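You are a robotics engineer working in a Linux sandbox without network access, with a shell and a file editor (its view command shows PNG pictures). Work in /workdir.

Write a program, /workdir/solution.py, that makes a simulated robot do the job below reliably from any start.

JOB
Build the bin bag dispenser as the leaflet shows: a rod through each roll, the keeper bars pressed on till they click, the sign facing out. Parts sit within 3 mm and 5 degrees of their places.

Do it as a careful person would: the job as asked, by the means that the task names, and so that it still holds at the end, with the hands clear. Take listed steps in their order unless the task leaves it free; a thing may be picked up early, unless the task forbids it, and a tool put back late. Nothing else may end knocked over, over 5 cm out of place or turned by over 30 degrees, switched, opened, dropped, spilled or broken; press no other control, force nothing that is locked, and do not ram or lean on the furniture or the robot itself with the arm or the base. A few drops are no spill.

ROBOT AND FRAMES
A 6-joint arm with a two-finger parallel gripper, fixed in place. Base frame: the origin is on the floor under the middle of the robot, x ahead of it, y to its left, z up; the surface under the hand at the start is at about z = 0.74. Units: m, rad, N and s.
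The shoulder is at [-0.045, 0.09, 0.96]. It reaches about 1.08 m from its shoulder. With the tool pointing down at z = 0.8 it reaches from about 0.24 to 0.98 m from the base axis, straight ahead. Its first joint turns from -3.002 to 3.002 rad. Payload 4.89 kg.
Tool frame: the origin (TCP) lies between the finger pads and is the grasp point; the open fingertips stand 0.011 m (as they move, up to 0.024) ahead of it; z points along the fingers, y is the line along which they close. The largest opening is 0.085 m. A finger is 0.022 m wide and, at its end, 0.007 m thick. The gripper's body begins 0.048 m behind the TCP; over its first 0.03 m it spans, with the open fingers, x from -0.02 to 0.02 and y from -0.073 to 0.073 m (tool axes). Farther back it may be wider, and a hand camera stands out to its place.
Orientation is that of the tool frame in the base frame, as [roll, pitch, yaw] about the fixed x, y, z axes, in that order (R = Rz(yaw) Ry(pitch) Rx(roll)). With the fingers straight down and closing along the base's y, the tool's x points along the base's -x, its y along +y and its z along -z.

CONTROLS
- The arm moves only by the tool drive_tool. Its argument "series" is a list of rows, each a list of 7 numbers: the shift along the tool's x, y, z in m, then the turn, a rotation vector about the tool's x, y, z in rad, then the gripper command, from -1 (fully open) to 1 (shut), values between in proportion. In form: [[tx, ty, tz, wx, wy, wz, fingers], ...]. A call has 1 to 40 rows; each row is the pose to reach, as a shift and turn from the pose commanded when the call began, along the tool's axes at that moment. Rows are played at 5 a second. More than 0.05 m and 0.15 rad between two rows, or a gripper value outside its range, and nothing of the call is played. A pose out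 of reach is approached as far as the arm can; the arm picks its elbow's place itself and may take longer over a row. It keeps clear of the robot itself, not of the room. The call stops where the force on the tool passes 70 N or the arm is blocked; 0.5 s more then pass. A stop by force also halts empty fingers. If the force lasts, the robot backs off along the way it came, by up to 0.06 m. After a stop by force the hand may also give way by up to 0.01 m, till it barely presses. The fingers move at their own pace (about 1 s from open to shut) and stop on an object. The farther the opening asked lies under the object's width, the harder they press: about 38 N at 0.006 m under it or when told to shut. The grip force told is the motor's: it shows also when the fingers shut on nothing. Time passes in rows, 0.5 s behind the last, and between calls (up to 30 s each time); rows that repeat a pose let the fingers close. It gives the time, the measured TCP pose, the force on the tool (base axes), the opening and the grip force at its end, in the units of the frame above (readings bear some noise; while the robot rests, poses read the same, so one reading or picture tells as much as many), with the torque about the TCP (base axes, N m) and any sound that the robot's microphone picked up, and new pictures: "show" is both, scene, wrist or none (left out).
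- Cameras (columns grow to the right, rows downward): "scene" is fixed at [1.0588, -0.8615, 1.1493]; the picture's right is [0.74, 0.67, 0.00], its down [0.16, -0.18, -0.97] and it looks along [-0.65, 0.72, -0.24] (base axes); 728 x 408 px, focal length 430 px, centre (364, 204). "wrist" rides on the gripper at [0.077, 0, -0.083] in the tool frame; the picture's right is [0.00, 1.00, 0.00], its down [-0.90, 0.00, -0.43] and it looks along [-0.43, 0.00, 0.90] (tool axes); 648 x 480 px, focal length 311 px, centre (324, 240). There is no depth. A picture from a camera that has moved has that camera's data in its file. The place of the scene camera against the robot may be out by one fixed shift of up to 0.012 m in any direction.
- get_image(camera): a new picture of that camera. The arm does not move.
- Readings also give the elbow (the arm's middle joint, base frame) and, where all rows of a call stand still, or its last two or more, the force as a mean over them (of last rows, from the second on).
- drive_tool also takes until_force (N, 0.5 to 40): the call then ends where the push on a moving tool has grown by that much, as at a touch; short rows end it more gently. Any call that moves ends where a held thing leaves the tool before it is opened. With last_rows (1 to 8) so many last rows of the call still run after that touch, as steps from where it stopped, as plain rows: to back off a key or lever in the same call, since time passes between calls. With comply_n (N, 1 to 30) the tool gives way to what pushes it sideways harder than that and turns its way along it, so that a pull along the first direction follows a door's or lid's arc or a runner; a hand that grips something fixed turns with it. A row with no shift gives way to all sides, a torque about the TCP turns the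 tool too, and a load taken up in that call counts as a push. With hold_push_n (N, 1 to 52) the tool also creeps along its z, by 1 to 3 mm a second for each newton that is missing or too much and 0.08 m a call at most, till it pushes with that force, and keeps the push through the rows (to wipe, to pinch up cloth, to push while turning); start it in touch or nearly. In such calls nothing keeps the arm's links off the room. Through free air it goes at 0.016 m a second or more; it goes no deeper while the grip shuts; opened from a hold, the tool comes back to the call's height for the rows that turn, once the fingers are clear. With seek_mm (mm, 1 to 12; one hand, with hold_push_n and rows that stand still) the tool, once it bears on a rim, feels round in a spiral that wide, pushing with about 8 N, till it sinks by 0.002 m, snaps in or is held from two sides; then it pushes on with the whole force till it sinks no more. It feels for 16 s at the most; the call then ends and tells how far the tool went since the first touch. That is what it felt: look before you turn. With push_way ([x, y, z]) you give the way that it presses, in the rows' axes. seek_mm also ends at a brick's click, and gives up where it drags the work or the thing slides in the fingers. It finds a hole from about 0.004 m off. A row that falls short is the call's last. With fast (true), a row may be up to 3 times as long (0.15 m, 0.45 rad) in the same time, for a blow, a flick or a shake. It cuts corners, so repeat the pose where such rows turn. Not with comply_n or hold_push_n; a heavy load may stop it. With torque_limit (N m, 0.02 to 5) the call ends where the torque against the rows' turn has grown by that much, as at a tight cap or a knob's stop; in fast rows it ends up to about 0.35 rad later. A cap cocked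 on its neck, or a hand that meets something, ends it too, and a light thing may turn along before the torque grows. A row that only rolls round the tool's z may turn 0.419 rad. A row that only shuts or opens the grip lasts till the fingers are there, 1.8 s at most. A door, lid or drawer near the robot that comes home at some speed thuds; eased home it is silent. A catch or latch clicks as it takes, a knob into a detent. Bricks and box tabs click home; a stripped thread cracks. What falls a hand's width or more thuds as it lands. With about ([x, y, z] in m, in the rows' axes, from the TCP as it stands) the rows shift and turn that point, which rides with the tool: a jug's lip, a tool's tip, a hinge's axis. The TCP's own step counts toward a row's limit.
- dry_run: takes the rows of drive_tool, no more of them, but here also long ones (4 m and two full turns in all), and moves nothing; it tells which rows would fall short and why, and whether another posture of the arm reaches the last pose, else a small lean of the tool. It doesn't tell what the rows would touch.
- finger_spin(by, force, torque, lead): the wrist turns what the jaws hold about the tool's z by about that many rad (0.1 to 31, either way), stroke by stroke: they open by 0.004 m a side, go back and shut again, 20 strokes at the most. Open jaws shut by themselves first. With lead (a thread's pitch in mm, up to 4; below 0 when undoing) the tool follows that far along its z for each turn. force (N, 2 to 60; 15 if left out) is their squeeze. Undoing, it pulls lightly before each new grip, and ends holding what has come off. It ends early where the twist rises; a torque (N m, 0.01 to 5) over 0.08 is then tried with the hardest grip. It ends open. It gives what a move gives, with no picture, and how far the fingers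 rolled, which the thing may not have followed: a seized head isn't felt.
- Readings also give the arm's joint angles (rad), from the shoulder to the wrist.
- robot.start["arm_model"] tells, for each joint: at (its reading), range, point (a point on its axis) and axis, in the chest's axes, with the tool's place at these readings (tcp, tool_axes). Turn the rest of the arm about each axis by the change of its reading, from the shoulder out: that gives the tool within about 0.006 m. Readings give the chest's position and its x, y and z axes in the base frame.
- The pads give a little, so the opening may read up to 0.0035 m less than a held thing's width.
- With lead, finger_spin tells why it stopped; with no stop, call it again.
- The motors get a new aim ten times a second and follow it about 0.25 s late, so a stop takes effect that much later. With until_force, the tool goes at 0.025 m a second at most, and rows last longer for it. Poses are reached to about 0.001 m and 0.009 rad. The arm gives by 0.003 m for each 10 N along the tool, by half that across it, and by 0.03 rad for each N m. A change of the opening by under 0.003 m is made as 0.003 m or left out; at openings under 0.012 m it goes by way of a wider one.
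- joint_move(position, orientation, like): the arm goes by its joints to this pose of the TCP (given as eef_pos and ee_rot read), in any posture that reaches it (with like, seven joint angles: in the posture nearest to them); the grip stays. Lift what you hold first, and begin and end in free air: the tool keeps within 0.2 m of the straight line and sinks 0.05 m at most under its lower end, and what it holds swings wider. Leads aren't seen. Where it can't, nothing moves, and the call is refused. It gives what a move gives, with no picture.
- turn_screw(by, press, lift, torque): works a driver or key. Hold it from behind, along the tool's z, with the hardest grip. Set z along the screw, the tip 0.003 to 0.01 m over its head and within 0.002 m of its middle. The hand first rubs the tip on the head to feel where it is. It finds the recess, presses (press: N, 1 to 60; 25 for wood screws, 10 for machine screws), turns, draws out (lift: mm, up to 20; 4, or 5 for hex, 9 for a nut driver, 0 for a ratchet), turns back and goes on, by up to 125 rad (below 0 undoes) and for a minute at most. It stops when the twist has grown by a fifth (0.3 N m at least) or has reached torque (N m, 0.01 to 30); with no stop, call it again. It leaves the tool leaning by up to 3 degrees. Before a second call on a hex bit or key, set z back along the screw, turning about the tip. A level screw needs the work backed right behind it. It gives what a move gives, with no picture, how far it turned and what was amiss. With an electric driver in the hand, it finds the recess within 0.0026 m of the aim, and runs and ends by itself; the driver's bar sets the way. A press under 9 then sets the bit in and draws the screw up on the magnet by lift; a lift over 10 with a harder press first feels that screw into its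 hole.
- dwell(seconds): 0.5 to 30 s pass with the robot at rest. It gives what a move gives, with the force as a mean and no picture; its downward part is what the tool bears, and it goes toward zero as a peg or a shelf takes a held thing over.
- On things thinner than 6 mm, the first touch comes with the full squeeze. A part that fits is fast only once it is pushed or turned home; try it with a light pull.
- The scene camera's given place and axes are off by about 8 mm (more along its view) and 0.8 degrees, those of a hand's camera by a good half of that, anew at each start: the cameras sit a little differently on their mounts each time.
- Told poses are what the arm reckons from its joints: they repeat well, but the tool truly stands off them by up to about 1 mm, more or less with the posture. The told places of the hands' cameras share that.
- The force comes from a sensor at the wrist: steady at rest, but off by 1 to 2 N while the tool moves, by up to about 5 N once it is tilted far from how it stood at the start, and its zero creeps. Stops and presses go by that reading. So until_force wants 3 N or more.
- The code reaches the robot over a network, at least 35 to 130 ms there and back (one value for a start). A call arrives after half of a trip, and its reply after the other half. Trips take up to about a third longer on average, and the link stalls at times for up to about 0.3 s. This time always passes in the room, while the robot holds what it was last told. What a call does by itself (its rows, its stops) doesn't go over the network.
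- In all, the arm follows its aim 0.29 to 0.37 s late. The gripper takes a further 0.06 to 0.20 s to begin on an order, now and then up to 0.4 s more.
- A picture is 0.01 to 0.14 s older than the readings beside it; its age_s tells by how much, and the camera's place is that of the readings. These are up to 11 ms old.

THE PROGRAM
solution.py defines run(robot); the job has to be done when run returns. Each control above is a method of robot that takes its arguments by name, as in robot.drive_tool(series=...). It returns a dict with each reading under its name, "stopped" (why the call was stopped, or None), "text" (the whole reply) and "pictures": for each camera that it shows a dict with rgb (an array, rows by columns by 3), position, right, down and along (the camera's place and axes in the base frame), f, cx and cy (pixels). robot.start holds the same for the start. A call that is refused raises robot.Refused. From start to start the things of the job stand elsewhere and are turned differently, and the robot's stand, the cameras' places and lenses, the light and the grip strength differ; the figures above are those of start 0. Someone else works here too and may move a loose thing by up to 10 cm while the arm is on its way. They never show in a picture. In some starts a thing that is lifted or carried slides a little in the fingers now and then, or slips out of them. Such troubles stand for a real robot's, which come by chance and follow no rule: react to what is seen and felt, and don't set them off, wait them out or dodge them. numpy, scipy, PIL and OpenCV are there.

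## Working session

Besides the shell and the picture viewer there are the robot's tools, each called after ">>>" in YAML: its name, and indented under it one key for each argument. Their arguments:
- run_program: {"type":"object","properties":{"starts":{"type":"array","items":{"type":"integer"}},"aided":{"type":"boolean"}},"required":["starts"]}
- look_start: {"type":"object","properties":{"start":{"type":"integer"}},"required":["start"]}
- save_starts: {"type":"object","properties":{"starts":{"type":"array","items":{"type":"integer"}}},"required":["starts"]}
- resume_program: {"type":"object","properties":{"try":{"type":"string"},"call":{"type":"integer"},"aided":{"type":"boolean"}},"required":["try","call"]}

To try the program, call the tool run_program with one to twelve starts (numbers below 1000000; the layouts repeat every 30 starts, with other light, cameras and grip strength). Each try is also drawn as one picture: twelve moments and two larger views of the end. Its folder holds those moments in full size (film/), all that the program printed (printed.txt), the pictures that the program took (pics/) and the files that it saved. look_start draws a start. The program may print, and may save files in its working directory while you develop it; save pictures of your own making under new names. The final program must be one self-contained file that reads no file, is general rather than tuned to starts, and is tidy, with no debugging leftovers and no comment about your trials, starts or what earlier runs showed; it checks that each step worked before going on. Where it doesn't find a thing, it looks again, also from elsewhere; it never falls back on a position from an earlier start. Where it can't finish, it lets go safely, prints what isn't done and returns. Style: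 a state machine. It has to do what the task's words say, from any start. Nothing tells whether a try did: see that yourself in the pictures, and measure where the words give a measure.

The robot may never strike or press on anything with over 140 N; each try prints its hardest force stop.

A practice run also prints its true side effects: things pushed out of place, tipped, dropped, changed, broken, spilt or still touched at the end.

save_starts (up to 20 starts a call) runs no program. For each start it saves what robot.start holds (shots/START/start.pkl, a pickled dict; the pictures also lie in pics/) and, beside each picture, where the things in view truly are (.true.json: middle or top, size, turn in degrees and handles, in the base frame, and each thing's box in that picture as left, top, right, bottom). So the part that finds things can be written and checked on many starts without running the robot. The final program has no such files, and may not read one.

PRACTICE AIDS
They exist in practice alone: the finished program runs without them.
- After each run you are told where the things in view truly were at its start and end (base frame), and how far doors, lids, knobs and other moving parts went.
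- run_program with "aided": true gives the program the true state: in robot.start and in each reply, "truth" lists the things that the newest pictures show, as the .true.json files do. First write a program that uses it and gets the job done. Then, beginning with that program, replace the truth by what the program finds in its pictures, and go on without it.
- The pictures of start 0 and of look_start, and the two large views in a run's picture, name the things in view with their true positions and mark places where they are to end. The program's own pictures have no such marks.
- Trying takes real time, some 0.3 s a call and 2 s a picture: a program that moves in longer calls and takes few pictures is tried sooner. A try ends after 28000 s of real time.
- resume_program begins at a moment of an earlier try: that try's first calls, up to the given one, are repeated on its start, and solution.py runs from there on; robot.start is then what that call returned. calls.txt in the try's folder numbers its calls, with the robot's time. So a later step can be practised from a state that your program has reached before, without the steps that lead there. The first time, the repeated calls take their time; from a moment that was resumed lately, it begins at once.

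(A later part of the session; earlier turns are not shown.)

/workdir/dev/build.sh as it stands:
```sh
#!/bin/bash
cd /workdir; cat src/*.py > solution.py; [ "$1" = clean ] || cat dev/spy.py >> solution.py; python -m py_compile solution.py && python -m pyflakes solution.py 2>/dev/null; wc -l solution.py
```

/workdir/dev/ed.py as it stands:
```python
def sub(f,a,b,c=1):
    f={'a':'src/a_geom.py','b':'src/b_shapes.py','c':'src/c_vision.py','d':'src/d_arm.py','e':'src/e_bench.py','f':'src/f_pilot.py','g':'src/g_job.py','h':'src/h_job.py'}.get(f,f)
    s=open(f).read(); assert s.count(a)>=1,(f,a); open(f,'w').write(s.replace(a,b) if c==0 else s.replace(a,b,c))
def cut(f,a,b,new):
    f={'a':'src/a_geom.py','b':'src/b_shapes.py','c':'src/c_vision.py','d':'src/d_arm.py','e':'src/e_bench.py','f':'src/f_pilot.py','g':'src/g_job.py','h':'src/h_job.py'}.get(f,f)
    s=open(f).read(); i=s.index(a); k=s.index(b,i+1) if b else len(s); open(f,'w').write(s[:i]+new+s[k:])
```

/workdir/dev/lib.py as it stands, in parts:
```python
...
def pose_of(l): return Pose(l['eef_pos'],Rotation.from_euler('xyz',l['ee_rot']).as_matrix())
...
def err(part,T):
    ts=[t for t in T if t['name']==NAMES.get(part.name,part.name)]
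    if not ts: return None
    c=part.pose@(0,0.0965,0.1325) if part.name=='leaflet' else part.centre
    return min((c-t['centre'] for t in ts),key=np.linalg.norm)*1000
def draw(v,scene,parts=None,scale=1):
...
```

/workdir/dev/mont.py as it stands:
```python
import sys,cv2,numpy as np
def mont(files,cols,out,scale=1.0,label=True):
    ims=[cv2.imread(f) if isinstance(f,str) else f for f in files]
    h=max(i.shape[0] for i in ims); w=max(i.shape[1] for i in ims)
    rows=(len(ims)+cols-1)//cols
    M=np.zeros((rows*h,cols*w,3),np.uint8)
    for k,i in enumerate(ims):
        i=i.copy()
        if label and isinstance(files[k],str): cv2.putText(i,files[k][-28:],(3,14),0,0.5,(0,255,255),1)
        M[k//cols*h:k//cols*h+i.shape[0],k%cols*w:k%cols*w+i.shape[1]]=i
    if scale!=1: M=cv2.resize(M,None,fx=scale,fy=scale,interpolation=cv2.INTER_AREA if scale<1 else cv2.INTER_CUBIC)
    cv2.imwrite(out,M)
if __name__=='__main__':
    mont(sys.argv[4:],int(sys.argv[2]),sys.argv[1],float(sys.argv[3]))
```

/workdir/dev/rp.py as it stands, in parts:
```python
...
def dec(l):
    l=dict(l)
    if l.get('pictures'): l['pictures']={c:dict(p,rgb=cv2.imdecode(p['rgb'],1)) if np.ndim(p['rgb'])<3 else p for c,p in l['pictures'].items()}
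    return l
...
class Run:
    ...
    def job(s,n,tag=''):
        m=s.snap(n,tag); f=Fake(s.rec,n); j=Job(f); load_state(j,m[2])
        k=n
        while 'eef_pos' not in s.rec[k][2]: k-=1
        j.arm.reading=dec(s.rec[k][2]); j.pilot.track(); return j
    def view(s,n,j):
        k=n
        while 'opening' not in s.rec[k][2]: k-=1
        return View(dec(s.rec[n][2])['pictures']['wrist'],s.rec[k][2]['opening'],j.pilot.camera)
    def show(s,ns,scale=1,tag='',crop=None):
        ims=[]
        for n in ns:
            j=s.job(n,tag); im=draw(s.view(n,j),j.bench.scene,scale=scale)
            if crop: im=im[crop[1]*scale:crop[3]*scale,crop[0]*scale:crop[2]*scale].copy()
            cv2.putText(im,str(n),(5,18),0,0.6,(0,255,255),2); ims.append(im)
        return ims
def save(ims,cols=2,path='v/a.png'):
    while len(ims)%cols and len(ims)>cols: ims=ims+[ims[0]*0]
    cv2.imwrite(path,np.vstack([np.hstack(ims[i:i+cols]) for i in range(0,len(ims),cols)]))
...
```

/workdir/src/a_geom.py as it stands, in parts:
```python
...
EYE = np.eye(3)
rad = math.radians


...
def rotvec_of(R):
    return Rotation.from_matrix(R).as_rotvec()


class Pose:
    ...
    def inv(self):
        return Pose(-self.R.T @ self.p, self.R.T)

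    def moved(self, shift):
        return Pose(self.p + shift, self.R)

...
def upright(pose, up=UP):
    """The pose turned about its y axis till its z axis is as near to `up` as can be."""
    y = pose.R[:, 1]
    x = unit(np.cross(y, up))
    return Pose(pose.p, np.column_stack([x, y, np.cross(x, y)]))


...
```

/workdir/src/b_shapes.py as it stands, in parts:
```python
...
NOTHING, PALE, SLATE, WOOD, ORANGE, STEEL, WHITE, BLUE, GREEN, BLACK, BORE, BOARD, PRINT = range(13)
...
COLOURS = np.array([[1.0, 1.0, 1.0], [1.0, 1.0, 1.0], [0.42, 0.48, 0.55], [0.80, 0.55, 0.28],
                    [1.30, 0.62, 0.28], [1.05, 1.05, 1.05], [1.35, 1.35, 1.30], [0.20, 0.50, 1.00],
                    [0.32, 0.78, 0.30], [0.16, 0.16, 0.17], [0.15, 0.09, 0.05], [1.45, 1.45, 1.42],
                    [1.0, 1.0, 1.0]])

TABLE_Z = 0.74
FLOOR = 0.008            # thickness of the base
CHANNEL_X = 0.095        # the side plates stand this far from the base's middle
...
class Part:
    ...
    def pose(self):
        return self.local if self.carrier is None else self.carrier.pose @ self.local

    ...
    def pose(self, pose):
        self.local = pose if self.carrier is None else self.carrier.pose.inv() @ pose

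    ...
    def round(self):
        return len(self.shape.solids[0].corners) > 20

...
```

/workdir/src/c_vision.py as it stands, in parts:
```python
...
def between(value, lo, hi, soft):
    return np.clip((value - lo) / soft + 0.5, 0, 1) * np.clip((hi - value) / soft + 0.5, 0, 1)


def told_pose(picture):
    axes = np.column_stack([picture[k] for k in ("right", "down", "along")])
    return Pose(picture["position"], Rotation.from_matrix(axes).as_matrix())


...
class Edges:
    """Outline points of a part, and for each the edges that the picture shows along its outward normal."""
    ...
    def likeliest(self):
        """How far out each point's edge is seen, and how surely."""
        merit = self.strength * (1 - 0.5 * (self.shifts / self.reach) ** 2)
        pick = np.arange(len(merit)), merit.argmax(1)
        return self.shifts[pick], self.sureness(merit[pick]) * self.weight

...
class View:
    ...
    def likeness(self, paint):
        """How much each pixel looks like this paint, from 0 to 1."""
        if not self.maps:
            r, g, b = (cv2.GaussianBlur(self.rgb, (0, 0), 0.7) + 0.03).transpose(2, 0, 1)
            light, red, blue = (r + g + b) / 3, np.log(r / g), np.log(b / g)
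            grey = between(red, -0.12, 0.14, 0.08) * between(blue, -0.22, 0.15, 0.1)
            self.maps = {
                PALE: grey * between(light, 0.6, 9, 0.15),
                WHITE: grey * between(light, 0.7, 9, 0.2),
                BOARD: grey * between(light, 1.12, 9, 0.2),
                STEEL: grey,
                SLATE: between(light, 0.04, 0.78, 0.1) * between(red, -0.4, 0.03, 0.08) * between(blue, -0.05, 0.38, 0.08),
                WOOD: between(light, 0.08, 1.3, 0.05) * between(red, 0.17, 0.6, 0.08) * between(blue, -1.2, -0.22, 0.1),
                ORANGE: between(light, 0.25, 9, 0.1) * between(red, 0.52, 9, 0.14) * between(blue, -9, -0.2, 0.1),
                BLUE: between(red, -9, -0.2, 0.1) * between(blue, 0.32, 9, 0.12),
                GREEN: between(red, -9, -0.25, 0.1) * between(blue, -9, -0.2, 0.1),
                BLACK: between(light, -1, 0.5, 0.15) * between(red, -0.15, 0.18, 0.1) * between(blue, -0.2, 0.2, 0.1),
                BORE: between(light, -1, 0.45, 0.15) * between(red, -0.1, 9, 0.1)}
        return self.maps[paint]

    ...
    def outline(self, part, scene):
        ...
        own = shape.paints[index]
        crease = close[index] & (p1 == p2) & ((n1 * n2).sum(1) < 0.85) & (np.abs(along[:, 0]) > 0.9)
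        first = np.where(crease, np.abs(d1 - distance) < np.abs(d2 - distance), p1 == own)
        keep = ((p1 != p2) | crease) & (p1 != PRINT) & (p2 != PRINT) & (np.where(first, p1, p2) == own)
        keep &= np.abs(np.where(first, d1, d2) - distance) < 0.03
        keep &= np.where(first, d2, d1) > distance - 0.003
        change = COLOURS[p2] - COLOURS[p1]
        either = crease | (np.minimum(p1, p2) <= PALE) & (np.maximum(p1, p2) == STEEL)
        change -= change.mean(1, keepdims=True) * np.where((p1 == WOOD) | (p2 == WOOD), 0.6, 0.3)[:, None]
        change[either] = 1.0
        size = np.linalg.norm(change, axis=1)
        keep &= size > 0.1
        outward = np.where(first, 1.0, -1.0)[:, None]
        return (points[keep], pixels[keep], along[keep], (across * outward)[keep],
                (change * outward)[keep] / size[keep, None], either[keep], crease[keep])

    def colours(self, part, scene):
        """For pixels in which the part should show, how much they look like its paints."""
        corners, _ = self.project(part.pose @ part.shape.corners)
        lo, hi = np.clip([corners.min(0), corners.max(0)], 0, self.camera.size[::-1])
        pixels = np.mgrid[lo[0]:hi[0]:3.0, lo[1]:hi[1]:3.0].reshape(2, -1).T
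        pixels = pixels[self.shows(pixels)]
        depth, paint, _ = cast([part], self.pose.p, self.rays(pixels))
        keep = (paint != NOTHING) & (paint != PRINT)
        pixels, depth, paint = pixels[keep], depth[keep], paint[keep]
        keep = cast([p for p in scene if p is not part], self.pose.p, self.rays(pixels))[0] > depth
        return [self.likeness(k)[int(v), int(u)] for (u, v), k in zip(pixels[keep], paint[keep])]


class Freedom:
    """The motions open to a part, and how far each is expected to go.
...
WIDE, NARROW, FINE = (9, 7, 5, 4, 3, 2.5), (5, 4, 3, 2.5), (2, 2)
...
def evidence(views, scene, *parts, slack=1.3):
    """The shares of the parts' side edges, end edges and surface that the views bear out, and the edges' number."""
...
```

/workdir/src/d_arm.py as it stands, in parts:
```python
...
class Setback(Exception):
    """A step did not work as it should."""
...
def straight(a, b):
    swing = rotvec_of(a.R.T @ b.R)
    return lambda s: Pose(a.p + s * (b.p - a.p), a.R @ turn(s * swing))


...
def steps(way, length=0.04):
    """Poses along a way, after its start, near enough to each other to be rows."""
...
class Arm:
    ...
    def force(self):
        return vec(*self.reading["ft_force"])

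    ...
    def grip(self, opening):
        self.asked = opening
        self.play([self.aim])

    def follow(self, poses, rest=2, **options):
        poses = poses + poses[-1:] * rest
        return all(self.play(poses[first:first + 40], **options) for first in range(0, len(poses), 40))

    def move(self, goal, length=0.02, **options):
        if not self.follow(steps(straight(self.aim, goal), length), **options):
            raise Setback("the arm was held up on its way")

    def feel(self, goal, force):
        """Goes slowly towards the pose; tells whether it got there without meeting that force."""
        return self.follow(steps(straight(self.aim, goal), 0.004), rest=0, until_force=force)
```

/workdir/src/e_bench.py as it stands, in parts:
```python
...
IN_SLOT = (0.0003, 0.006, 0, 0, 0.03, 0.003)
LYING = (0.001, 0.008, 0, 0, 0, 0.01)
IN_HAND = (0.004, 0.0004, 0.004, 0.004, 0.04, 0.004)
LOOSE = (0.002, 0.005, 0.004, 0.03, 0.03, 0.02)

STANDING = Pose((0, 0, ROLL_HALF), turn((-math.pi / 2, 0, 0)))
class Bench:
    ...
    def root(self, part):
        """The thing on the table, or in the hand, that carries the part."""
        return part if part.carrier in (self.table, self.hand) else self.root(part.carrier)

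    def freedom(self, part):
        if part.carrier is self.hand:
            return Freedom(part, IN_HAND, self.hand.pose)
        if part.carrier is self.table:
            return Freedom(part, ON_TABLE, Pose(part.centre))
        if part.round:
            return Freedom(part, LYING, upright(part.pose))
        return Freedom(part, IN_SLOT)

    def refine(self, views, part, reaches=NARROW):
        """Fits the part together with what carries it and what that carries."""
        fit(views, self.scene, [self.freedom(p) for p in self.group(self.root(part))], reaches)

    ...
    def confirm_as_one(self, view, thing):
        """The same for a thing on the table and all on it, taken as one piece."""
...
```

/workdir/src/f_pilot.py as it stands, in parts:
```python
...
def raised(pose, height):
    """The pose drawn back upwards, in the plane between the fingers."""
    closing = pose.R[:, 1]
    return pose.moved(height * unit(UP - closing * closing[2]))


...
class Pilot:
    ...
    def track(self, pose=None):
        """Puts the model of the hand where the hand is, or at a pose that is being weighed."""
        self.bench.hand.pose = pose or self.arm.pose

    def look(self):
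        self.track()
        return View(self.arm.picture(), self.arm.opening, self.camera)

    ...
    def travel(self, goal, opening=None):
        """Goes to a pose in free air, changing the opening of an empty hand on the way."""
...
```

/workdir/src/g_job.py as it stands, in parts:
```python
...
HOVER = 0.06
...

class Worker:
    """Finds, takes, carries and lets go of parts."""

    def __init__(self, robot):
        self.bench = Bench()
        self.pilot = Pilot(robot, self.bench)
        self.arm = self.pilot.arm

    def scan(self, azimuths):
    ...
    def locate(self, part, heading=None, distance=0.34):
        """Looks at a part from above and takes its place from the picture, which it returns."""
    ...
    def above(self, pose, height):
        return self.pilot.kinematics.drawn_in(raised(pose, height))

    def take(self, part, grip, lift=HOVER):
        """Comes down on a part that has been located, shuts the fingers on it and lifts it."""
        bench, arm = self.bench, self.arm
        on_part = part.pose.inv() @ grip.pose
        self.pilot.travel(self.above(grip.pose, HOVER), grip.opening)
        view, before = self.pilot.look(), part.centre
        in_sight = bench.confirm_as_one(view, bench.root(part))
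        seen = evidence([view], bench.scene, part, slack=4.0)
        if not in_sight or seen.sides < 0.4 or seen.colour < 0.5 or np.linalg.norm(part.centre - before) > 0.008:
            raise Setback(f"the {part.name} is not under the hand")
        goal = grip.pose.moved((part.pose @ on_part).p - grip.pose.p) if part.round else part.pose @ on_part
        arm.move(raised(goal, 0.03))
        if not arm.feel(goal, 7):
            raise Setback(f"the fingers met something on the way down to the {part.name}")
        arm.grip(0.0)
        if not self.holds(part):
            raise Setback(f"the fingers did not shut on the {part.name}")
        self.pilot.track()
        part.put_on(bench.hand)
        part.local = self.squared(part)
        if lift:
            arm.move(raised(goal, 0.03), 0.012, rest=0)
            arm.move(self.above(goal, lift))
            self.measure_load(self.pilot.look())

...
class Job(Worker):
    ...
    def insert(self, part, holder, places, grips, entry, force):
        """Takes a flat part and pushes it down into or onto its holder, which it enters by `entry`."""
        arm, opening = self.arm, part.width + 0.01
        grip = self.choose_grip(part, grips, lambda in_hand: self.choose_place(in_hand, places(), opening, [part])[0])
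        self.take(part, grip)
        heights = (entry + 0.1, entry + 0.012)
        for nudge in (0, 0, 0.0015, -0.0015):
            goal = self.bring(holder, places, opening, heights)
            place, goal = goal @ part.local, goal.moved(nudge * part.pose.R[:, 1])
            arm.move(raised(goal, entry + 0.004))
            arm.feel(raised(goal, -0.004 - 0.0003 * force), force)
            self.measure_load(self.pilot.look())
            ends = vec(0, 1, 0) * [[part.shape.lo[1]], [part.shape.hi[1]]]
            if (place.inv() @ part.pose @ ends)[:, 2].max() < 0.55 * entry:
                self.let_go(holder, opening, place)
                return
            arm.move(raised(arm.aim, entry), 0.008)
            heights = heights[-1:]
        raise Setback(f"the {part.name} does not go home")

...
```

View /workdir/v/a.png

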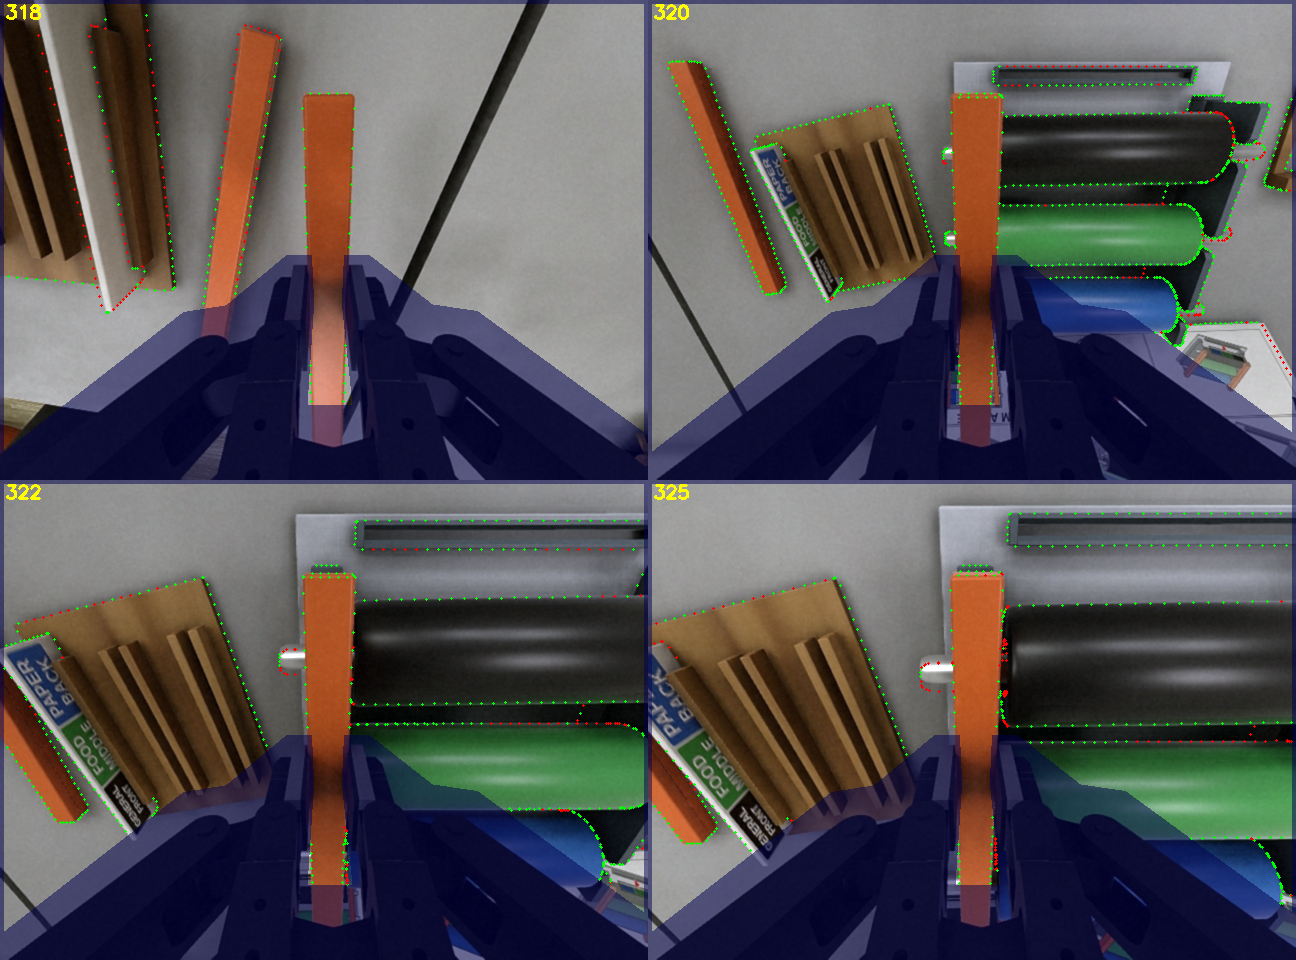

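View /workdir/v/b.png

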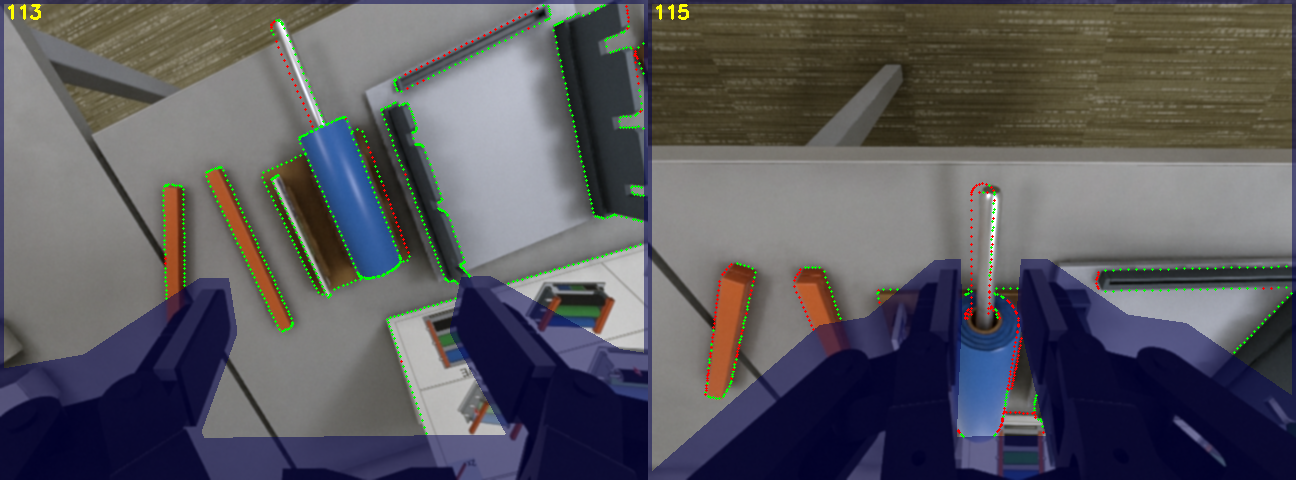

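```bash
cd /workdir; cat dev/lib.py | head -40; cat > /tmp/t.py <<'E'
exec(open('dev/rp.py').read())
R=Run('16_1')
j=R.job(318,'load'); j.arm.reading=dec(R.rec[319][2]); j.pilot.track(); b=j.bench; p=j.pilot.load
v=R.view(320,j)
print(evidence([v],b.scene,p),(p.local@p.shape.middle*1000).round(1))
b.refine([v],p,FINE)
print(evidence([v],b.scene,p),(p.local@p.shape.middle*1000).round(1))
e=Edges(v,p,b.scene,3); s,t=e.likeliest()
for a in zip(e.pixels.round(0).tolist(),s.round(1),t.round(1),e.endwise,e.crease): print(*a)
E
python /tmp/t.py | head -90
```

```text
import sys,pickle,time,os
sys.path.insert(0,'dev')
for f in sorted(os.listdir('src')):
    if f.endswith('.py'): exec(compile(open(f'src/{f}').read(),f'src/{f}','exec'))
from lay2 import load
from mont import mont
STARTS=(1,2,5,8,9,13,15,17,19,23,27,28)
def pose_of(l): return Pose(l['eef_pos'],Rotation.from_euler('xyz',l['ee_rot']).as_matrix())
def view_of(l,cam): return View(l['pictures']['wrist'],l['opening'],cam)
def camera_of(log):
    cam=Camera(log[0]['pictures']['wrist'],pose_of(log[0])); cam.learn_grey([l['pictures']['wrist'] for l in log]); return cam
def u8(v): return np.clip(v.rgb[:,:,::-1]*150,0,255).astype(np.uint8)
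def truth_of(s,log):
    T=[]
    for l in log+[{'truth':load(s)}]:
        for t in l['truth']:
            if not any(u['name']==t['name'] and np.linalg.norm(vec(*u['centre'])-t['centre'])<0.01 for u in T): T.append(t)
    return T
NAMES={'base':'dispenser base','leaflet':'dispenser leaflet','sign':'colour sign','blue roll':'blue bag roll','green roll':'green bag roll','black roll':'black bag roll'}
def err(part,T):
    ts=[t for t in T if t['name']==NAMES.get(part.name,part.name)]
    if not ts: return None
    c=part.pose@(0,0.0965,0.1325) if part.name=='leaflet' else part.centre
    return min((c-t['centre'] for t in ts),key=np.linalg.norm)*1000
def draw(v,scene,parts=None,scale=1):
    im=u8(v); im[v.clear==0]=im[v.clear==0]//2+np.uint8([40,0,0]); im=cv2.resize(im,None,fx=scale,fy=scale,interpolation=cv2.INTER_CUBIC)
    for p in parts or scene:
        e=Edges(v,p,scene,3); pts=e.points; shift,trust=e.likeliest()
        if not len(pts): continue
        for q,sh,t in zip(v.project(pts)[0],shift,trust):
            cv2.circle(im,tuple(int(round((c+0.5)*scale-0.5)) for c in q),1,(0,255,0) if t>0.2 and abs(sh)<1.3 else (0,0,255),-1)
    return im
Evidence(sides=np.float64(0.41935483870967744), ends=np.float64(0.0), colour=np.float32(0.93467677), count=41) [-36.4   0.7  22.5]
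Evidence(sides=np.float64(0.7931034482758621), ends=np.float64(0.5), colour=np.float32(0.9418545), count=39) [-36.7   0.2  22.1]
[343.0, 97.0] -0.5 0.7 True False
[335.0, 97.0] -3.2 0.0 True False
[328.0, 97.0] -3.2 0.0 True False
[320.0, 97.0] -3.2 0.0 True False
[312.0, 97.0] -0.5 0.8 True False
[346.0, 97.0] 0.1 1.0 True False
[337.0, 97.0] 0.0 1.0 True False
[329.0, 97.0] -3.0 0.0 True False
[320.0, 97.0] -3.2 0.0 True False
[311.0, 98.0] 0.1 0.7 True False
[303.0, 112.0] 0.5 1.0 False False
[304.0, 133.0] 0.1 1.0 False False
[304.0, 152.0] 0.5 1.0 False False
[305.0, 170.0] 0.1 1.0 False False
[305.0, 188.0] -0.1 1.0 False False
[306.0, 204.0] 0.1 1.0 False False
[306.0, 220.0] -0.4 1.0 False False
[307.0, 235.0] 0.1 1.0 False False
[307.0, 250.0] 0.3 1.0 False False
[310.0, 366.0] 0.0 1.0 False False
[311.0, 375.0] 0.1 1.0 False False
[311.0, 384.0] 0.4 1.0 False False
[311.0, 393.0] -0.4 1.0 False False
[312.0, 402.0] -0.2 1.0 False False
[344.0, 401.0] -1.6 1.0 False False
[344.0, 393.0] -1.9 1.0 False False
[345.0, 384.0] -1.2 1.0 False False
[345.0, 375.0] -1.6 1.0 False False
[345.0, 366.0] -2.1 0.7 False False
[346.0, 356.0] 2.2 1.0 False False
[349.0, 249.0] 0.1 1.0 False False
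[350.0, 235.0] -0.3 1.0 False False
[350.0, 220.0] 0.1 1.0 False False
[351.0, 204.0] -1.3 0.7 False False
[351.0, 187.0] -1.1 1.0 False False
[352.0, 170.0] 0.4 1.0 False False
[353.0, 152.0] 0.2 1.0 False False
[353.0, 132.0] 0.1 1.0 False False
[354.0, 112.0] -0.4 1.0 False False
```

```bash
cd /workdir; dev/lg 16_5 0 | cut -c1-150 | grep -v "find#" | head -70; cat > /tmp/t.py <<'E'
exec(open('dev/rp.py').read())
R=Run('16_5')
for n in (113,115):
    j=R.job(n); T=R.rec[n][2]['truth']
    for p in j.bench.scene: 
        e=err(p,T); print(n,p.name,None if e is None else e.round(1))
    print([t for t in T if 'rod'==t['name'] or 'blue' in t['name']])
save(R.show([115],scale=2))
E
python /tmp/t.py
```

```text
== SURVEY 0 t 0 cpu 1
  cal [-7.5  2.   2.8] [-1.5  8.5  4. ] 0.7399
  cal [-8.9  2.5  3.2] [-0.7  9.1  5.1] 0.7395
  seen#24 base True 58/82/94 err [0.7, -1.0, -0.5] tilt 0
  seen#24 base True 77/95/97 err [0.7, -1.0, -0.5] tilt 0
  seen#24 base True 76/96/94 err [0.7, -1.0, -0.5] tilt 0
  seen#24 base True 76/100/96 err [0.7, -1.0, -0.5] tilt 0
  cal [-7.7  4.1  3.6] [3.2 6.8 4.7] 0.74
== PLATE 24 t 42.2 cpu 50
  seen#26 plate rack True 98/77/90 err [0.4, -0.5, -0.0] tilt 0
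  seen#26 side plate True 88/100/86 err [0.8, -0.7, -0.0] tilt 0
  one#28 plate rack True [0.84, 0.75, 0.88, 337.0] err [0.2, -0.7, -0.0] tilt 0
    .30 t=83.5 8r 7 [0.6423, 0.2957, 0.8143] F[-0.2, -0.3, 0.2] o=0.0226
  load#34 side plate 72/84/76 [-35.8, -0.3, 36.3] pitch 0.1 slope -0.2 err [-0.1, -0.5, -1.1] tilt 0
  load#36 side plate 100/84/80 [-35.7, -0.2, 36.2] pitch 0.1 slope -0.2 err [-0.0, -0.3, -0.9] tilt 0
  one#36 base True [0.77, 1.0, 0.95, 189.0] err [0.4, -1.2, -0.0] tilt 0
  load#38 side plate 100/90/95 [-35.6, 0.0, 36.2] pitch 0.2 slope -0.0 err [-0.2, -1.3, -0.4] tilt 0
  one#38 base True [1.0, 1.0, 0.96, 111.0] err [0.1, -1.1, -0.0] tilt 0
    .40 t=96.4 8r 14 [0.6152, 0.3452, 0.8163] F[-0.1, 0.0, 1.0] o=0.0059 TOUCH 8
  load#41 side plate 100/83/94 [-35.4, -0.0, 36.0] pitch 0.5 slope -0.3 err [0.3, -1.0, -0.6] tilt 0
  seen#46 base True 84/81/96 err [0.4, -1.1, -0.0] tilt 0
  seen#46 side plate True 100/100/98 err [0.3, -0.9, -0.0] tilt 0
  seated True 96/100/98 err [0.3, -1.3, -0.0] tilt 0
== PLATE 46 t 102.7 cpu 53
  seen#48 plate rack True 83/97/94 err [0.7, -0.8, -0.0] tilt 0
  seen#48 side plate True 97/100/82 err [0.7, -1.0, -0.0] tilt 0
  one#50 plate rack True [0.88, 0.85, 0.94, 229.0] err [0.2, -1.0, -0.0] tilt 0
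    .52 t=111.6 8r 7 [0.674, 0.2632, 0.8136] F[-0.2, 0.1, 0.4] o=0.0215
  load#56 side plate 81/87/72 [-36.2, 0.0, 35.6] pitch 0.0 slope -0.2 err [-0.2, -1.1, -0.7] tilt 0
  load#58 side plate 100/87/84 [-36.4, 0.2, 35.6] pitch 0.1 slope 0.3 err [0.3, -0.4, -1.2] tilt 0
  one#58 base True [0.79, 0.84, 0.97, 267.0] err [0.4, -1.3, -0.0] tilt 0
  load#60 side plate 100/90/97 [-36.5, 0.0, 35.7] pitch -0.0 slope 0.4 err [-0.4, -0.7, -0.4] tilt 0
  one#60 base True [1.0, 0.8, 0.94, 149.0] err [0.2, -1.3, -0.0] tilt 0
    .62 t=127.1 8r 14 [0.4765, 0.4748, 0.8158] F[-0.7, -0.3, 2.4] o=0.0059 TOUCH 8
  load#63 side plate 100/89/98 [-36.2, 0.3, 35.5] pitch 0.1 slope -0.1 err [-0.2, -1.1, -0.7] tilt 0
  seen#68 base True 100/79/97 err [0.8, -1.0, -0.0] tilt 0
  seen#68 side plate True 100/100/100 err [0.3, -0.7, -0.0] tilt 0
  seated True 100/100/100 err [0.4, -0.5, -0.0] tilt 0
== LAY 68 t 133.3 cpu 56
  seen#70 blue roll True 74/74/71 err [-0.1, 0.0, -1.1] tilt 0
  one#72 blue roll True [0.73, 0.92, 0.88, 272.0] err [-0.0, 0.0, -0.4] tilt 0
    .74 t=144.6 8r 7 [0.2615, 0.6991, 0.8762] F[-1.8, 0.1, 1.1] o=0.0699
  load#78 blue roll 73/80/86 [-37.7, -0.2, 37.8] pitch 40.4 slope -89.4 err [1.3, -0.7, 0.2] tilt 0
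  load#80 blue roll 68/72/88 [-37.5, 0.2, 39.0] pitch 41.5 slope -1.2 err [-0.1, -1.2, -0.5] tilt 89
  one#80 plate rack True [0.97, 1.0, 0.97, 113.0] err [-0.3, -1.4, -0.0] tilt 0
    .82 t=165.6 11r 4.5 [0.631, 0.253, 0.7863] F[0.8, -1.3, -0.7] o=0.0514 TOUCH 11
  seen#87 plate rack True 66/100/81 err [0.2, -0.9, -0.0] tilt 0
  seen#87 blue roll True 100/100/95 err [0.7, -0.3, -0.2] tilt 90
== THREAD 87 t 172.6 cpu 62
  seen#89 rod rest True 57/56/67 err [0.5, -0.8, -0.0] tilt 0
  one#91 rod rest True [0.55, 0.7, 0.89, 347.0] err [0.3, -1.1, -0.0] tilt 0
    .93 t=183.6 8r 7 [0.3802, 0.5688, 0.7742] F[0.2, -0.3, 0.2] o=0.0215
  load#97 rod 95/100/97 [-31.4, 0.3, 34.8] pitch 29.9 slope -0.1 err [0.2, -1.0, -0.3] tilt 90
  seen#99 plate rack True 100/93/84 err [0.3, -1.2, -0.0] tilt 0
  seen#99 blue roll True 100/100/90 err [1.1, -0.7, -0.2] tilt 90
  load#102 rod 89/88/95 [-31.5, 0.1, 35.1] pitch 29.8 slope 0.0 err [0.0, -1.1, -0.3] tilt 90
  load#104 rod 91/88/95 [-31.5, 0.0, 34.8] pitch 29.7 slope 0.1 err [-0.7, -0.6, -0.3] tilt 90
    .106 t=207.3 9r 6 [0.5174, 0.1398, 0.7961] F[0.1, -0.6, -0.8] o=0.0115
    .108 t=213.7 27r 8 [0.5919, 0.2136, 0.7962] F[0.4, -0.6, -1.2] o=0.0118
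== CENTRE 111 t 217.4 cpu 65
  seen#113 plate rack True 62/100/82 err [0.3, -1.3, -0.0] tilt 0
  seen#113 rod True 55/40/96 err [2.7, -1.3, -1.2] tilt 90
  one#115 plate rack False [0.18, 0.58, 0.82, 231.0] err [0.3, -1.2, -0.0] tilt 0
!! the rod is not under the hand
113 base [-0.1 -1.3 -0. ]
113 plate rack [-0.7 -1.  -0. ]
113 rod rest None
113 leaflet [ 0.4 -0.2 -0.5]
113 blue roll [ 0.3 -1.  -0.7]
113 green roll [ 0.3 -1.  -0. ]
113 black roll [-0.  -1.1 -0. ]
113 keeper bar [-0.5 -1.5  0.2]
113 keeper bar [-1.  -1.1  0.2]
113 side plate [ 0.1 -1.1 -0. ]
113 side plate [-0.1 -0.6 -0. ]
113 sign [-0.6 -1.1 -0. ]
113 rod [ 1.2 -1.4 -0. ]
113 rod [ 1.  -2.8 -1.2]
113 rod [ 0.3 -1.6 -0. ]
[{'name': 'rod', 'centre': [0.368, 0.63, 0.76], 'size': [0.012, 0.012, 0.236], 'yaw': -33.0, 'tilt': 90, 'foot_top_z': [0.752, 0.767]}, {'name': 'rod', 'centre': [0.624, 0.246, 0.778], 'size': [0.012, 0.012, 0.236], 'yaw': -45.0, 'tilt': 90, 'foot_top_z': [0.771, 0.785]}, {'name': 'rod', 'centre': [0.436, 0.587, 0.76], 'size': [0.012, 0.012, 0.236], 'yaw': -33.0, 'tilt': 90, 'foot_top_z': [0.752, 0.767]}, {'name': 'blue bag roll', 'centre': [0.67, 0.292, 0.782], 'size': [0.052, 0.052, 0.164], 'yaw': -45.0, 'tilt': 90, 'foot_top_z': [0.754, 0.81]}]
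115 base [-0.1 -1.3 -0. ]
115 plate rack [-0.7 -1.  -0. ]
115 rod rest None
115 leaflet None
115 blue roll [ 0.3 -1.  -0.7]
115 green roll [ 0.3 -1.  -0. ]
115 black roll [-0.  -1.1 -0. ]
115 keeper bar [-0.5 -1.5  0.2]
115 keeper bar [-1.  -1.1  0.2]
115 side plate [ 0.1 -1.1 -0. ]
115 side plate [-0.1 -0.6 -0. ]
115 sign [-0.6 -1.1 -0. ]
115 rod [ 1.2 -1.4 -0. ]
115 rod [ 1.  -2.8 -1.2]
115 rod [ 0.3 -1.6 -0. ]
[{'name': 'rod', 'centre': [0.368, 0.63, 0.76], 'size': [0.012, 0.012, 0.236], 'yaw': -33.0, 'tilt': 90, 'foot_top_z': [0.752, 0.767]}, {'name': 'rod', 'centre': [0.624, 0.246, 0.778], 'size': [0.012, 0.012, 0.236], 'yaw': -45.0, 'tilt': 90, 'foot_top_z': [0.771, 0.785]}, {'name': 'rod', 'centre': [0.436, 0.587, 0.76], 'size': [0.012, 0.012, 0.236], 'yaw': -33.0, 'tilt': 90, 'foot_top_z': [0.752, 0.767]}, {'name': 'blue bag roll', 'centre': [0.67, 0.292, 0.782], 'size': [0.052, 0.052, 0.164], 'yaw': -45.0, 'tilt': 90, 'foot_top_z': [0.754, 0.81]}]
```

View /workdir/v/a.png

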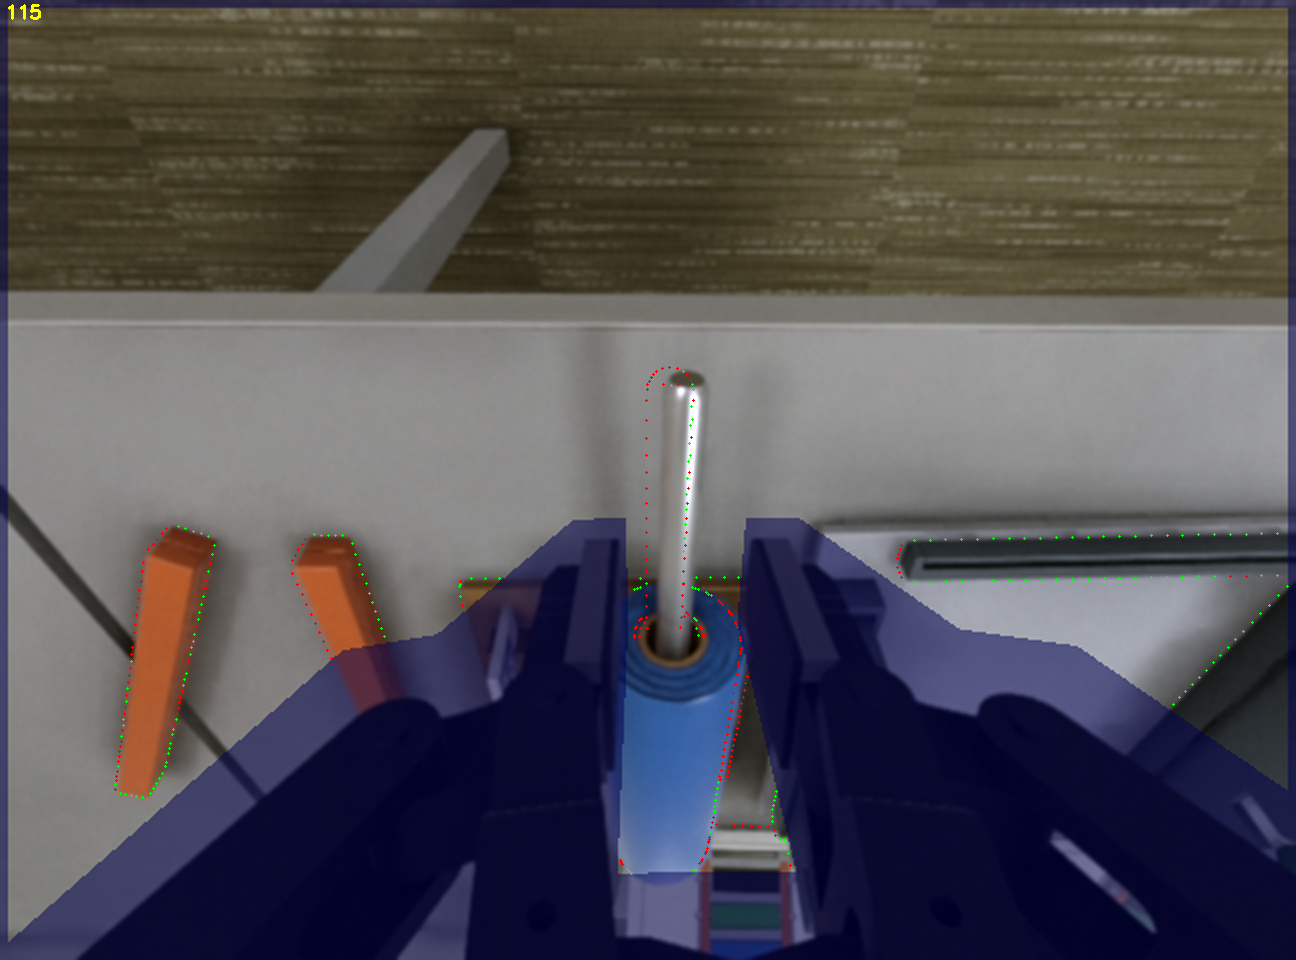

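```bash
cd /workdir; cat > /tmp/e.py <<'E'
exec(open('dev/ed.py').read())
sub('c',"keep = (paint != NOTHING) & (paint != PRINT)\n        pixels, depth","keep = ~np.isin(paint, (NOTHING, PALE, PRINT))\n        pixels, depth")
sub('c',"                PALE: grey * between(light, 0.6, 9, 0.15),\n","                PALE: grey * between(light, 0.6, 9, 0.15),\n")
sub('c',"        change -= change.mean(1, keepdims=True) * np.where((p1 == WOOD) | (p2 == WOOD), 0.6, 0.3)[:, None]\n",
"        change -= change.mean(1, keepdims=True) * np.maximum(BY_TINT[p1], BY_TINT[p2])[:, None]\n")
sub('b',"\nTABLE_Z = 0.74","\n# How far the edges of each paint are told by tint alone, and not by lightness.\nBY_TINT = np.array([{WOOD: 0.6, ORANGE: 0.95}.get(paint, 0.3) for paint in range(len(COLOURS))])\n\nTABLE_Z = 0.74")
sub('e',"LOOSE = (0.002, 0.005, 0.004, 0.03, 0.03, 0.02)\n","")
sub('e',"LYING = (0.001, 0.008, 0, 0, 0, 0.01)\n","IN_CRADLE = (0.001, 0.008, 0, 0, 0, 0.01)\nLENGTHWISE = (0, 0.008, 0, 0, 0, 0)\n")
sub('e',"Freedom(part, LYING, upright(part.pose))","Freedom(part, LENGTHWISE if part in self.rods else IN_CRADLE, upright(part.pose))")
sub('a',"rad = math.radians\n","")
sub('d','''    def feel(self, goal, force):
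        """Goes slowly towards the pose; tells whether it got there without meeting that force."""
        return self.follow(steps(straight(self.aim, goal), 0.004), rest=0, until_force=force)''','''    def feel(self, goal, force, length=0.004):
        """Goes slowly towards the pose; tells whether it got there without meeting that force."""
        return self.follow(steps(straight(self.aim, goal), length), rest=0, until_force=force)''')
cut('g',"    def take(self","        arm.move(raised(goal, 0.03))\n        if not arm.feel(goal, 7)",'''    def hover(self, part, grip):
        """Brings the open hand over a part, and makes sure that the part has not been moved meanwhile."""
        bench, located = self.bench, part.pose
        for second_try in (False, True):
            self.pilot.travel(self.above(grip.pose, HOVER), grip.opening)
            view = self.pilot.look()
            sharp = bench.confirm_as_one(view, bench.root(part))
            seen = evidence([view], bench.scene, part, slack=4.0)
            if seen.colour > 0.5 and (second_try or sharp and seen.sides > 0.4) and near(part.pose, located):
                return
            self.locate(part)
            if not near(part.pose, located):
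                break
        raise Setback(f"the {part.name} is not under the hand")

    def take(self, part, grip, lift=HOVER):
        """Comes down on a part that has been located, shuts the fingers on it and lifts it."""
        bench, arm = self.bench, self.arm
        on_part = part.pose.inv() @ grip.pose
        self.hover(part, grip)
        goal = grip.pose.moved((part.pose @ on_part).p - grip.pose.p) if part.round else part.pose @ on_part
''')
sub('g','''class Worker:''','''def near(a, b):
    return np.linalg.norm(a.p - b.p) < 0.008 and abs(a.R[:, 1] @ b.R[:, 1]) > 0.998


class Worker:''')
sub('g',"            arm.feel(raised(goal, -0.004 - 0.0003 * force), force)\n","            arm.feel(raised(goal, -0.01 - 0.0003 * force), force, 0.0025)\n")
open('/tmp/ok','w')
E
python /tmp/e.py; dev/build.sh; python - <<'E'
exec(open('dev/rp.py').read())
R=Run('16_1')
for n in (318,320,322,325):
    j=R.job(318,'load'); j.arm.reading=dec(R.rec[n-1][2]); j.pilot.track(); b=j.bench; p=j.pilot.load
    v=R.view(n,j)
    b.refine([v],p,FINE)
    print(evidence([v],b.scene,p),(p.local@p.shape.middle*1000).round(1),err(p,R.rec[n][2]['truth']))
E
```

```text
1786 solution.py
Evidence(sides=np.float64(1.0), ends=np.float64(1.0), colour=np.float32(0.6811965), count=40) [-36.4   0.7  23.1] [ 0.37990582 -1.00472078 -1.41032681]
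Evidence(sides=np.float64(0.9), ends=np.float64(0.0), colour=np.float32(0.94061416), count=40) [-36.1   0.1  23.6] [ 0.23590128  0.9653745  -1.97992207]
Evidence(sides=np.float64(1.0), ends=np.float64(0.2), colour=np.float32(0.9544301), count=40) [-36.    0.2  23.7] [ 0.66352048  0.46860503 -1.68404882]
Evidence(sides=np.float64(0.8275862068965517), ends=np.float64(0.5), colour=np.float32(0.96774596), count=39) [-35.9   0.2  21.7] [0.93118426 0.48396859 1.62761555]
```

```bash
cd /workdir; python - <<'E'
exec(open('dev/rp.py').read())
R=Run('16_1'); ims=[]
for n in (318,320,322,325):
    j=R.job(318,'load'); j.arm.reading=dec(R.rec[n-1][2]); j.pilot.track(); b=j.bench; p=j.pilot.load
    v=R.view(n,j)
    e=Edges(v,p,b.scene,5); s,t=e.likeliest()
    print(n,[(*a.round(1).tolist(),round(x,1),round(y,1)) for a,x,y,w in zip(e.pixels,s.tolist(),t.tolist(),e.endwise) if w])
    ims.append(draw(v,b.scene,[p],scale=8)[70*8:120*8,290*8:370*8])
save(ims)
E
```

```text
318 [(346.1, 93.4, 0.0, 1.0), (337.2, 93.4, 0.0, 1.0), (328.2, 93.4, -0.0, 1.0), (319.3, 93.4, 0.0, 1.0), (310.4, 93.4, 0.0, 1.0)]
320 [(344.6, 95.9, 2.9, 1.0), (337.0, 95.9, 3.1, 1.0), (329.3, 95.9, 3.3, 1.0), (321.7, 96.0, 3.3, 1.0), (314.0, 96.0, 3.3, 1.0), (348.0, 96.3, 3.2, 1.0), (339.2, 96.3, 3.4, 1.0), (330.3, 96.3, 3.5, 1.0), (321.5, 96.4, 3.6, 1.0), (312.6, 96.4, 3.4, 1.0)]
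322 [(344.3, 96.5, 3.2, 1.0), (336.6, 96.6, 3.8, 1.0), (329.0, 96.6, 3.7, 1.0), (321.3, 96.6, 3.8, 1.0), (313.7, 96.6, 3.8, 1.0), (347.6, 96.9, 3.7, 1.0), (338.8, 97.0, 4.3, 1.0), (330.0, 97.0, 3.7, 1.0), (321.1, 97.0, 4.3, 1.0), (312.3, 97.0, 4.3, 1.0)]
325 [(344.9, 95.7, 4.1, 1.0), (337.2, 95.7, 4.1, 1.0), (329.6, 95.7, 4.1, 1.0), (321.9, 95.7, 4.0, 1.0), (314.3, 95.8, 4.0, 1.0), (348.4, 96.1, 1.5, 1.0), (339.5, 96.1, 1.6, 1.0), (330.7, 96.1, 4.5, 1.0), (321.8, 96.1, 4.4, 1.0), (313.0, 96.1, 4.4, 1.0)]
```

View /workdir/v/a.png

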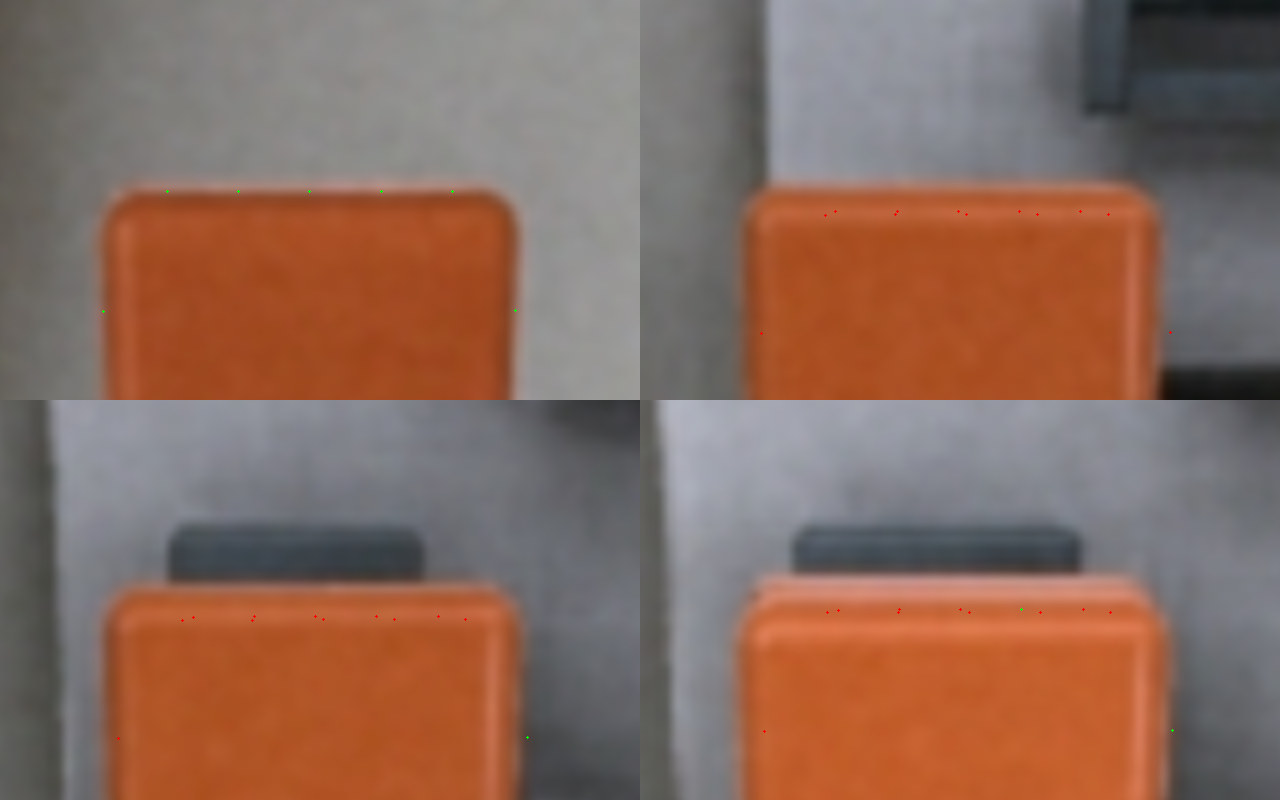

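```bash
cd /workdir; python - <<'E'
exec(open('dev/rp.py').read())
R=Run('16_1'); j=R.job(318,'load'); m=j.pilot.camera.mount
print(R.rec[320][2].keys(), {k:v for k,v in R.rec[320][2]['pictures']['wrist'].items() if k!='rgb'})
for n,(name,kw,l) in enumerate(R.rec):
    if name=='get_image' and 'eef_pos' in R.rec[n-1][2] and (n>290 or n<60):
        a=pose_of(R.rec[n-1][2]); b=told_pose(l['pictures']['wrist'])@m.inv(); d=a.inv()@b
        print(n,(d.p*1000).round(1),(rotvec_of(d.R)*1000).round(1),l['pictures']['wrist'].get('age_s'))
E
```

```text
dict_keys(['stopped', 'taken', 'truth', 'pictures']) {'position': array([0.5588, 0.3978, 1.0292]), 'right': array([-0.66  ,  0.7513, -0.0061]), 'down': array([0.6787, 0.5997, 0.4238]), 'along': array([ 0.322 ,  0.2755, -0.9058]), 'f': 310.6, 'cx': 324.0, 'cy': 240.0, 'age_s': 0.046}
2 [-0.1  0.1 -0.3] [ 0.8  0.6 -0.2] 0.036
4 [ 0.2  0.2 -0.3] [-0.5 -1.  -0.3] 0.024
6 [0.1 0.3 0.3] [ 1.2  0.7 -1.3] 0.023
8 [ 0.3  0.2 -0.1] [ 1.   1.  -0.7] 0.034
10 [ 0.1  0.5 -0.2] [ 1.7  0.8 -1.3] 0.023
12 [ 0.   0.4 -0.1] [ 2.5 -0.6 -0.1] 0.022
14 [-0.   0.  -0.4] [ 1.1 -0.7 -0.8] 0.054
16 [-0.1  0.  -0.4] [-0.2  0.5 -0.6] 0.033
18 [-0.1  0.8  0. ] [ 0.7  1.8 -0.8] 0.042
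20 [ 0.1 -0.  -0.2] [ 0.5 -0.6  0.2] 0.031
22 [-0.6  0.1 -0. ] [-1.9  0.1 -1.2] 0.041
24 [-0.7  0.2 -0. ] [-0.1  1.3 -0.3] 0.053
26 [ 0.1  0.  -0.2] [ 1.5 -0.9 -1.6] 0.049
28 [-0.1  0.4 -0.3] [ 0.5  0.2 -0.8] 0.048
34 [ 0.1  0.1 -0.1] [-0.  -0.2 -0.3] 0.041
36 [ 0.   0.3 -0.2] [ 0.3 -0.6 -1.5] 0.022
38 [-0.1  0.2 -0.6] [ 0.4  1.3 -1. ] 0.027
41 [-0.1 -0.1 -0. ] [ 0.4 -0.6 -0.9] 0.027
46 [ 0.1  0.1 -0.1] [ 0.4 -0.2  0.5] 0.045
48 [ 0.   0.1 -0. ] [ 0.8  0.1 -0.3] 0.037
50 [ 0.3  0.2 -0.2] [0.1 0.6 0.4] 0.022
56 [ 0.2  0.2 -0.2] [0.4 0.6 0.5] 0.025
58 [0.4 0.  0.1] [ 0.4 -0.9 -0.8] 0.038
291 [-0.5  0.1  0. ] [-0.4  2.1 -0.4] 0.025
293 [-0.7  0.1 -0.3] [-0.8  1.  -0. ] 0.029
302 [-0.3 -0.  -0.3] [-1.4  1.1 -1.1] 0.038
304 [ 0.3  0.1 -0.3] [ 1.6  0.2 -0.8] 0.051
306 [-0.1 -0.3 -0.1] [ 1.  -0.2 -0.5] 0.026
308 [ 0.1  0.2 -0.4] [ 0.9  0.1 -0.4] 0.042
310 [ 0.   0.  -0.3] [-0.2 -0.8  0.7] 0.048
312 [-0.8  0.9  0.3] [ 0.2  2.7 -0.3] 0.035
318 [-0.8  0.8  0.3] [ 0.4  1.1 -0.7] 0.034
320 [ 0.   0.1 -0.4] [ 1.  -0.7  0.3] 0.046
322 [ 0.2  0.2 -0.2] [1.1 1.  0.2] 0.028
325 [-0.   0.1 -0.4] [ 1.2 -0.7 -0.8] 0.055
```

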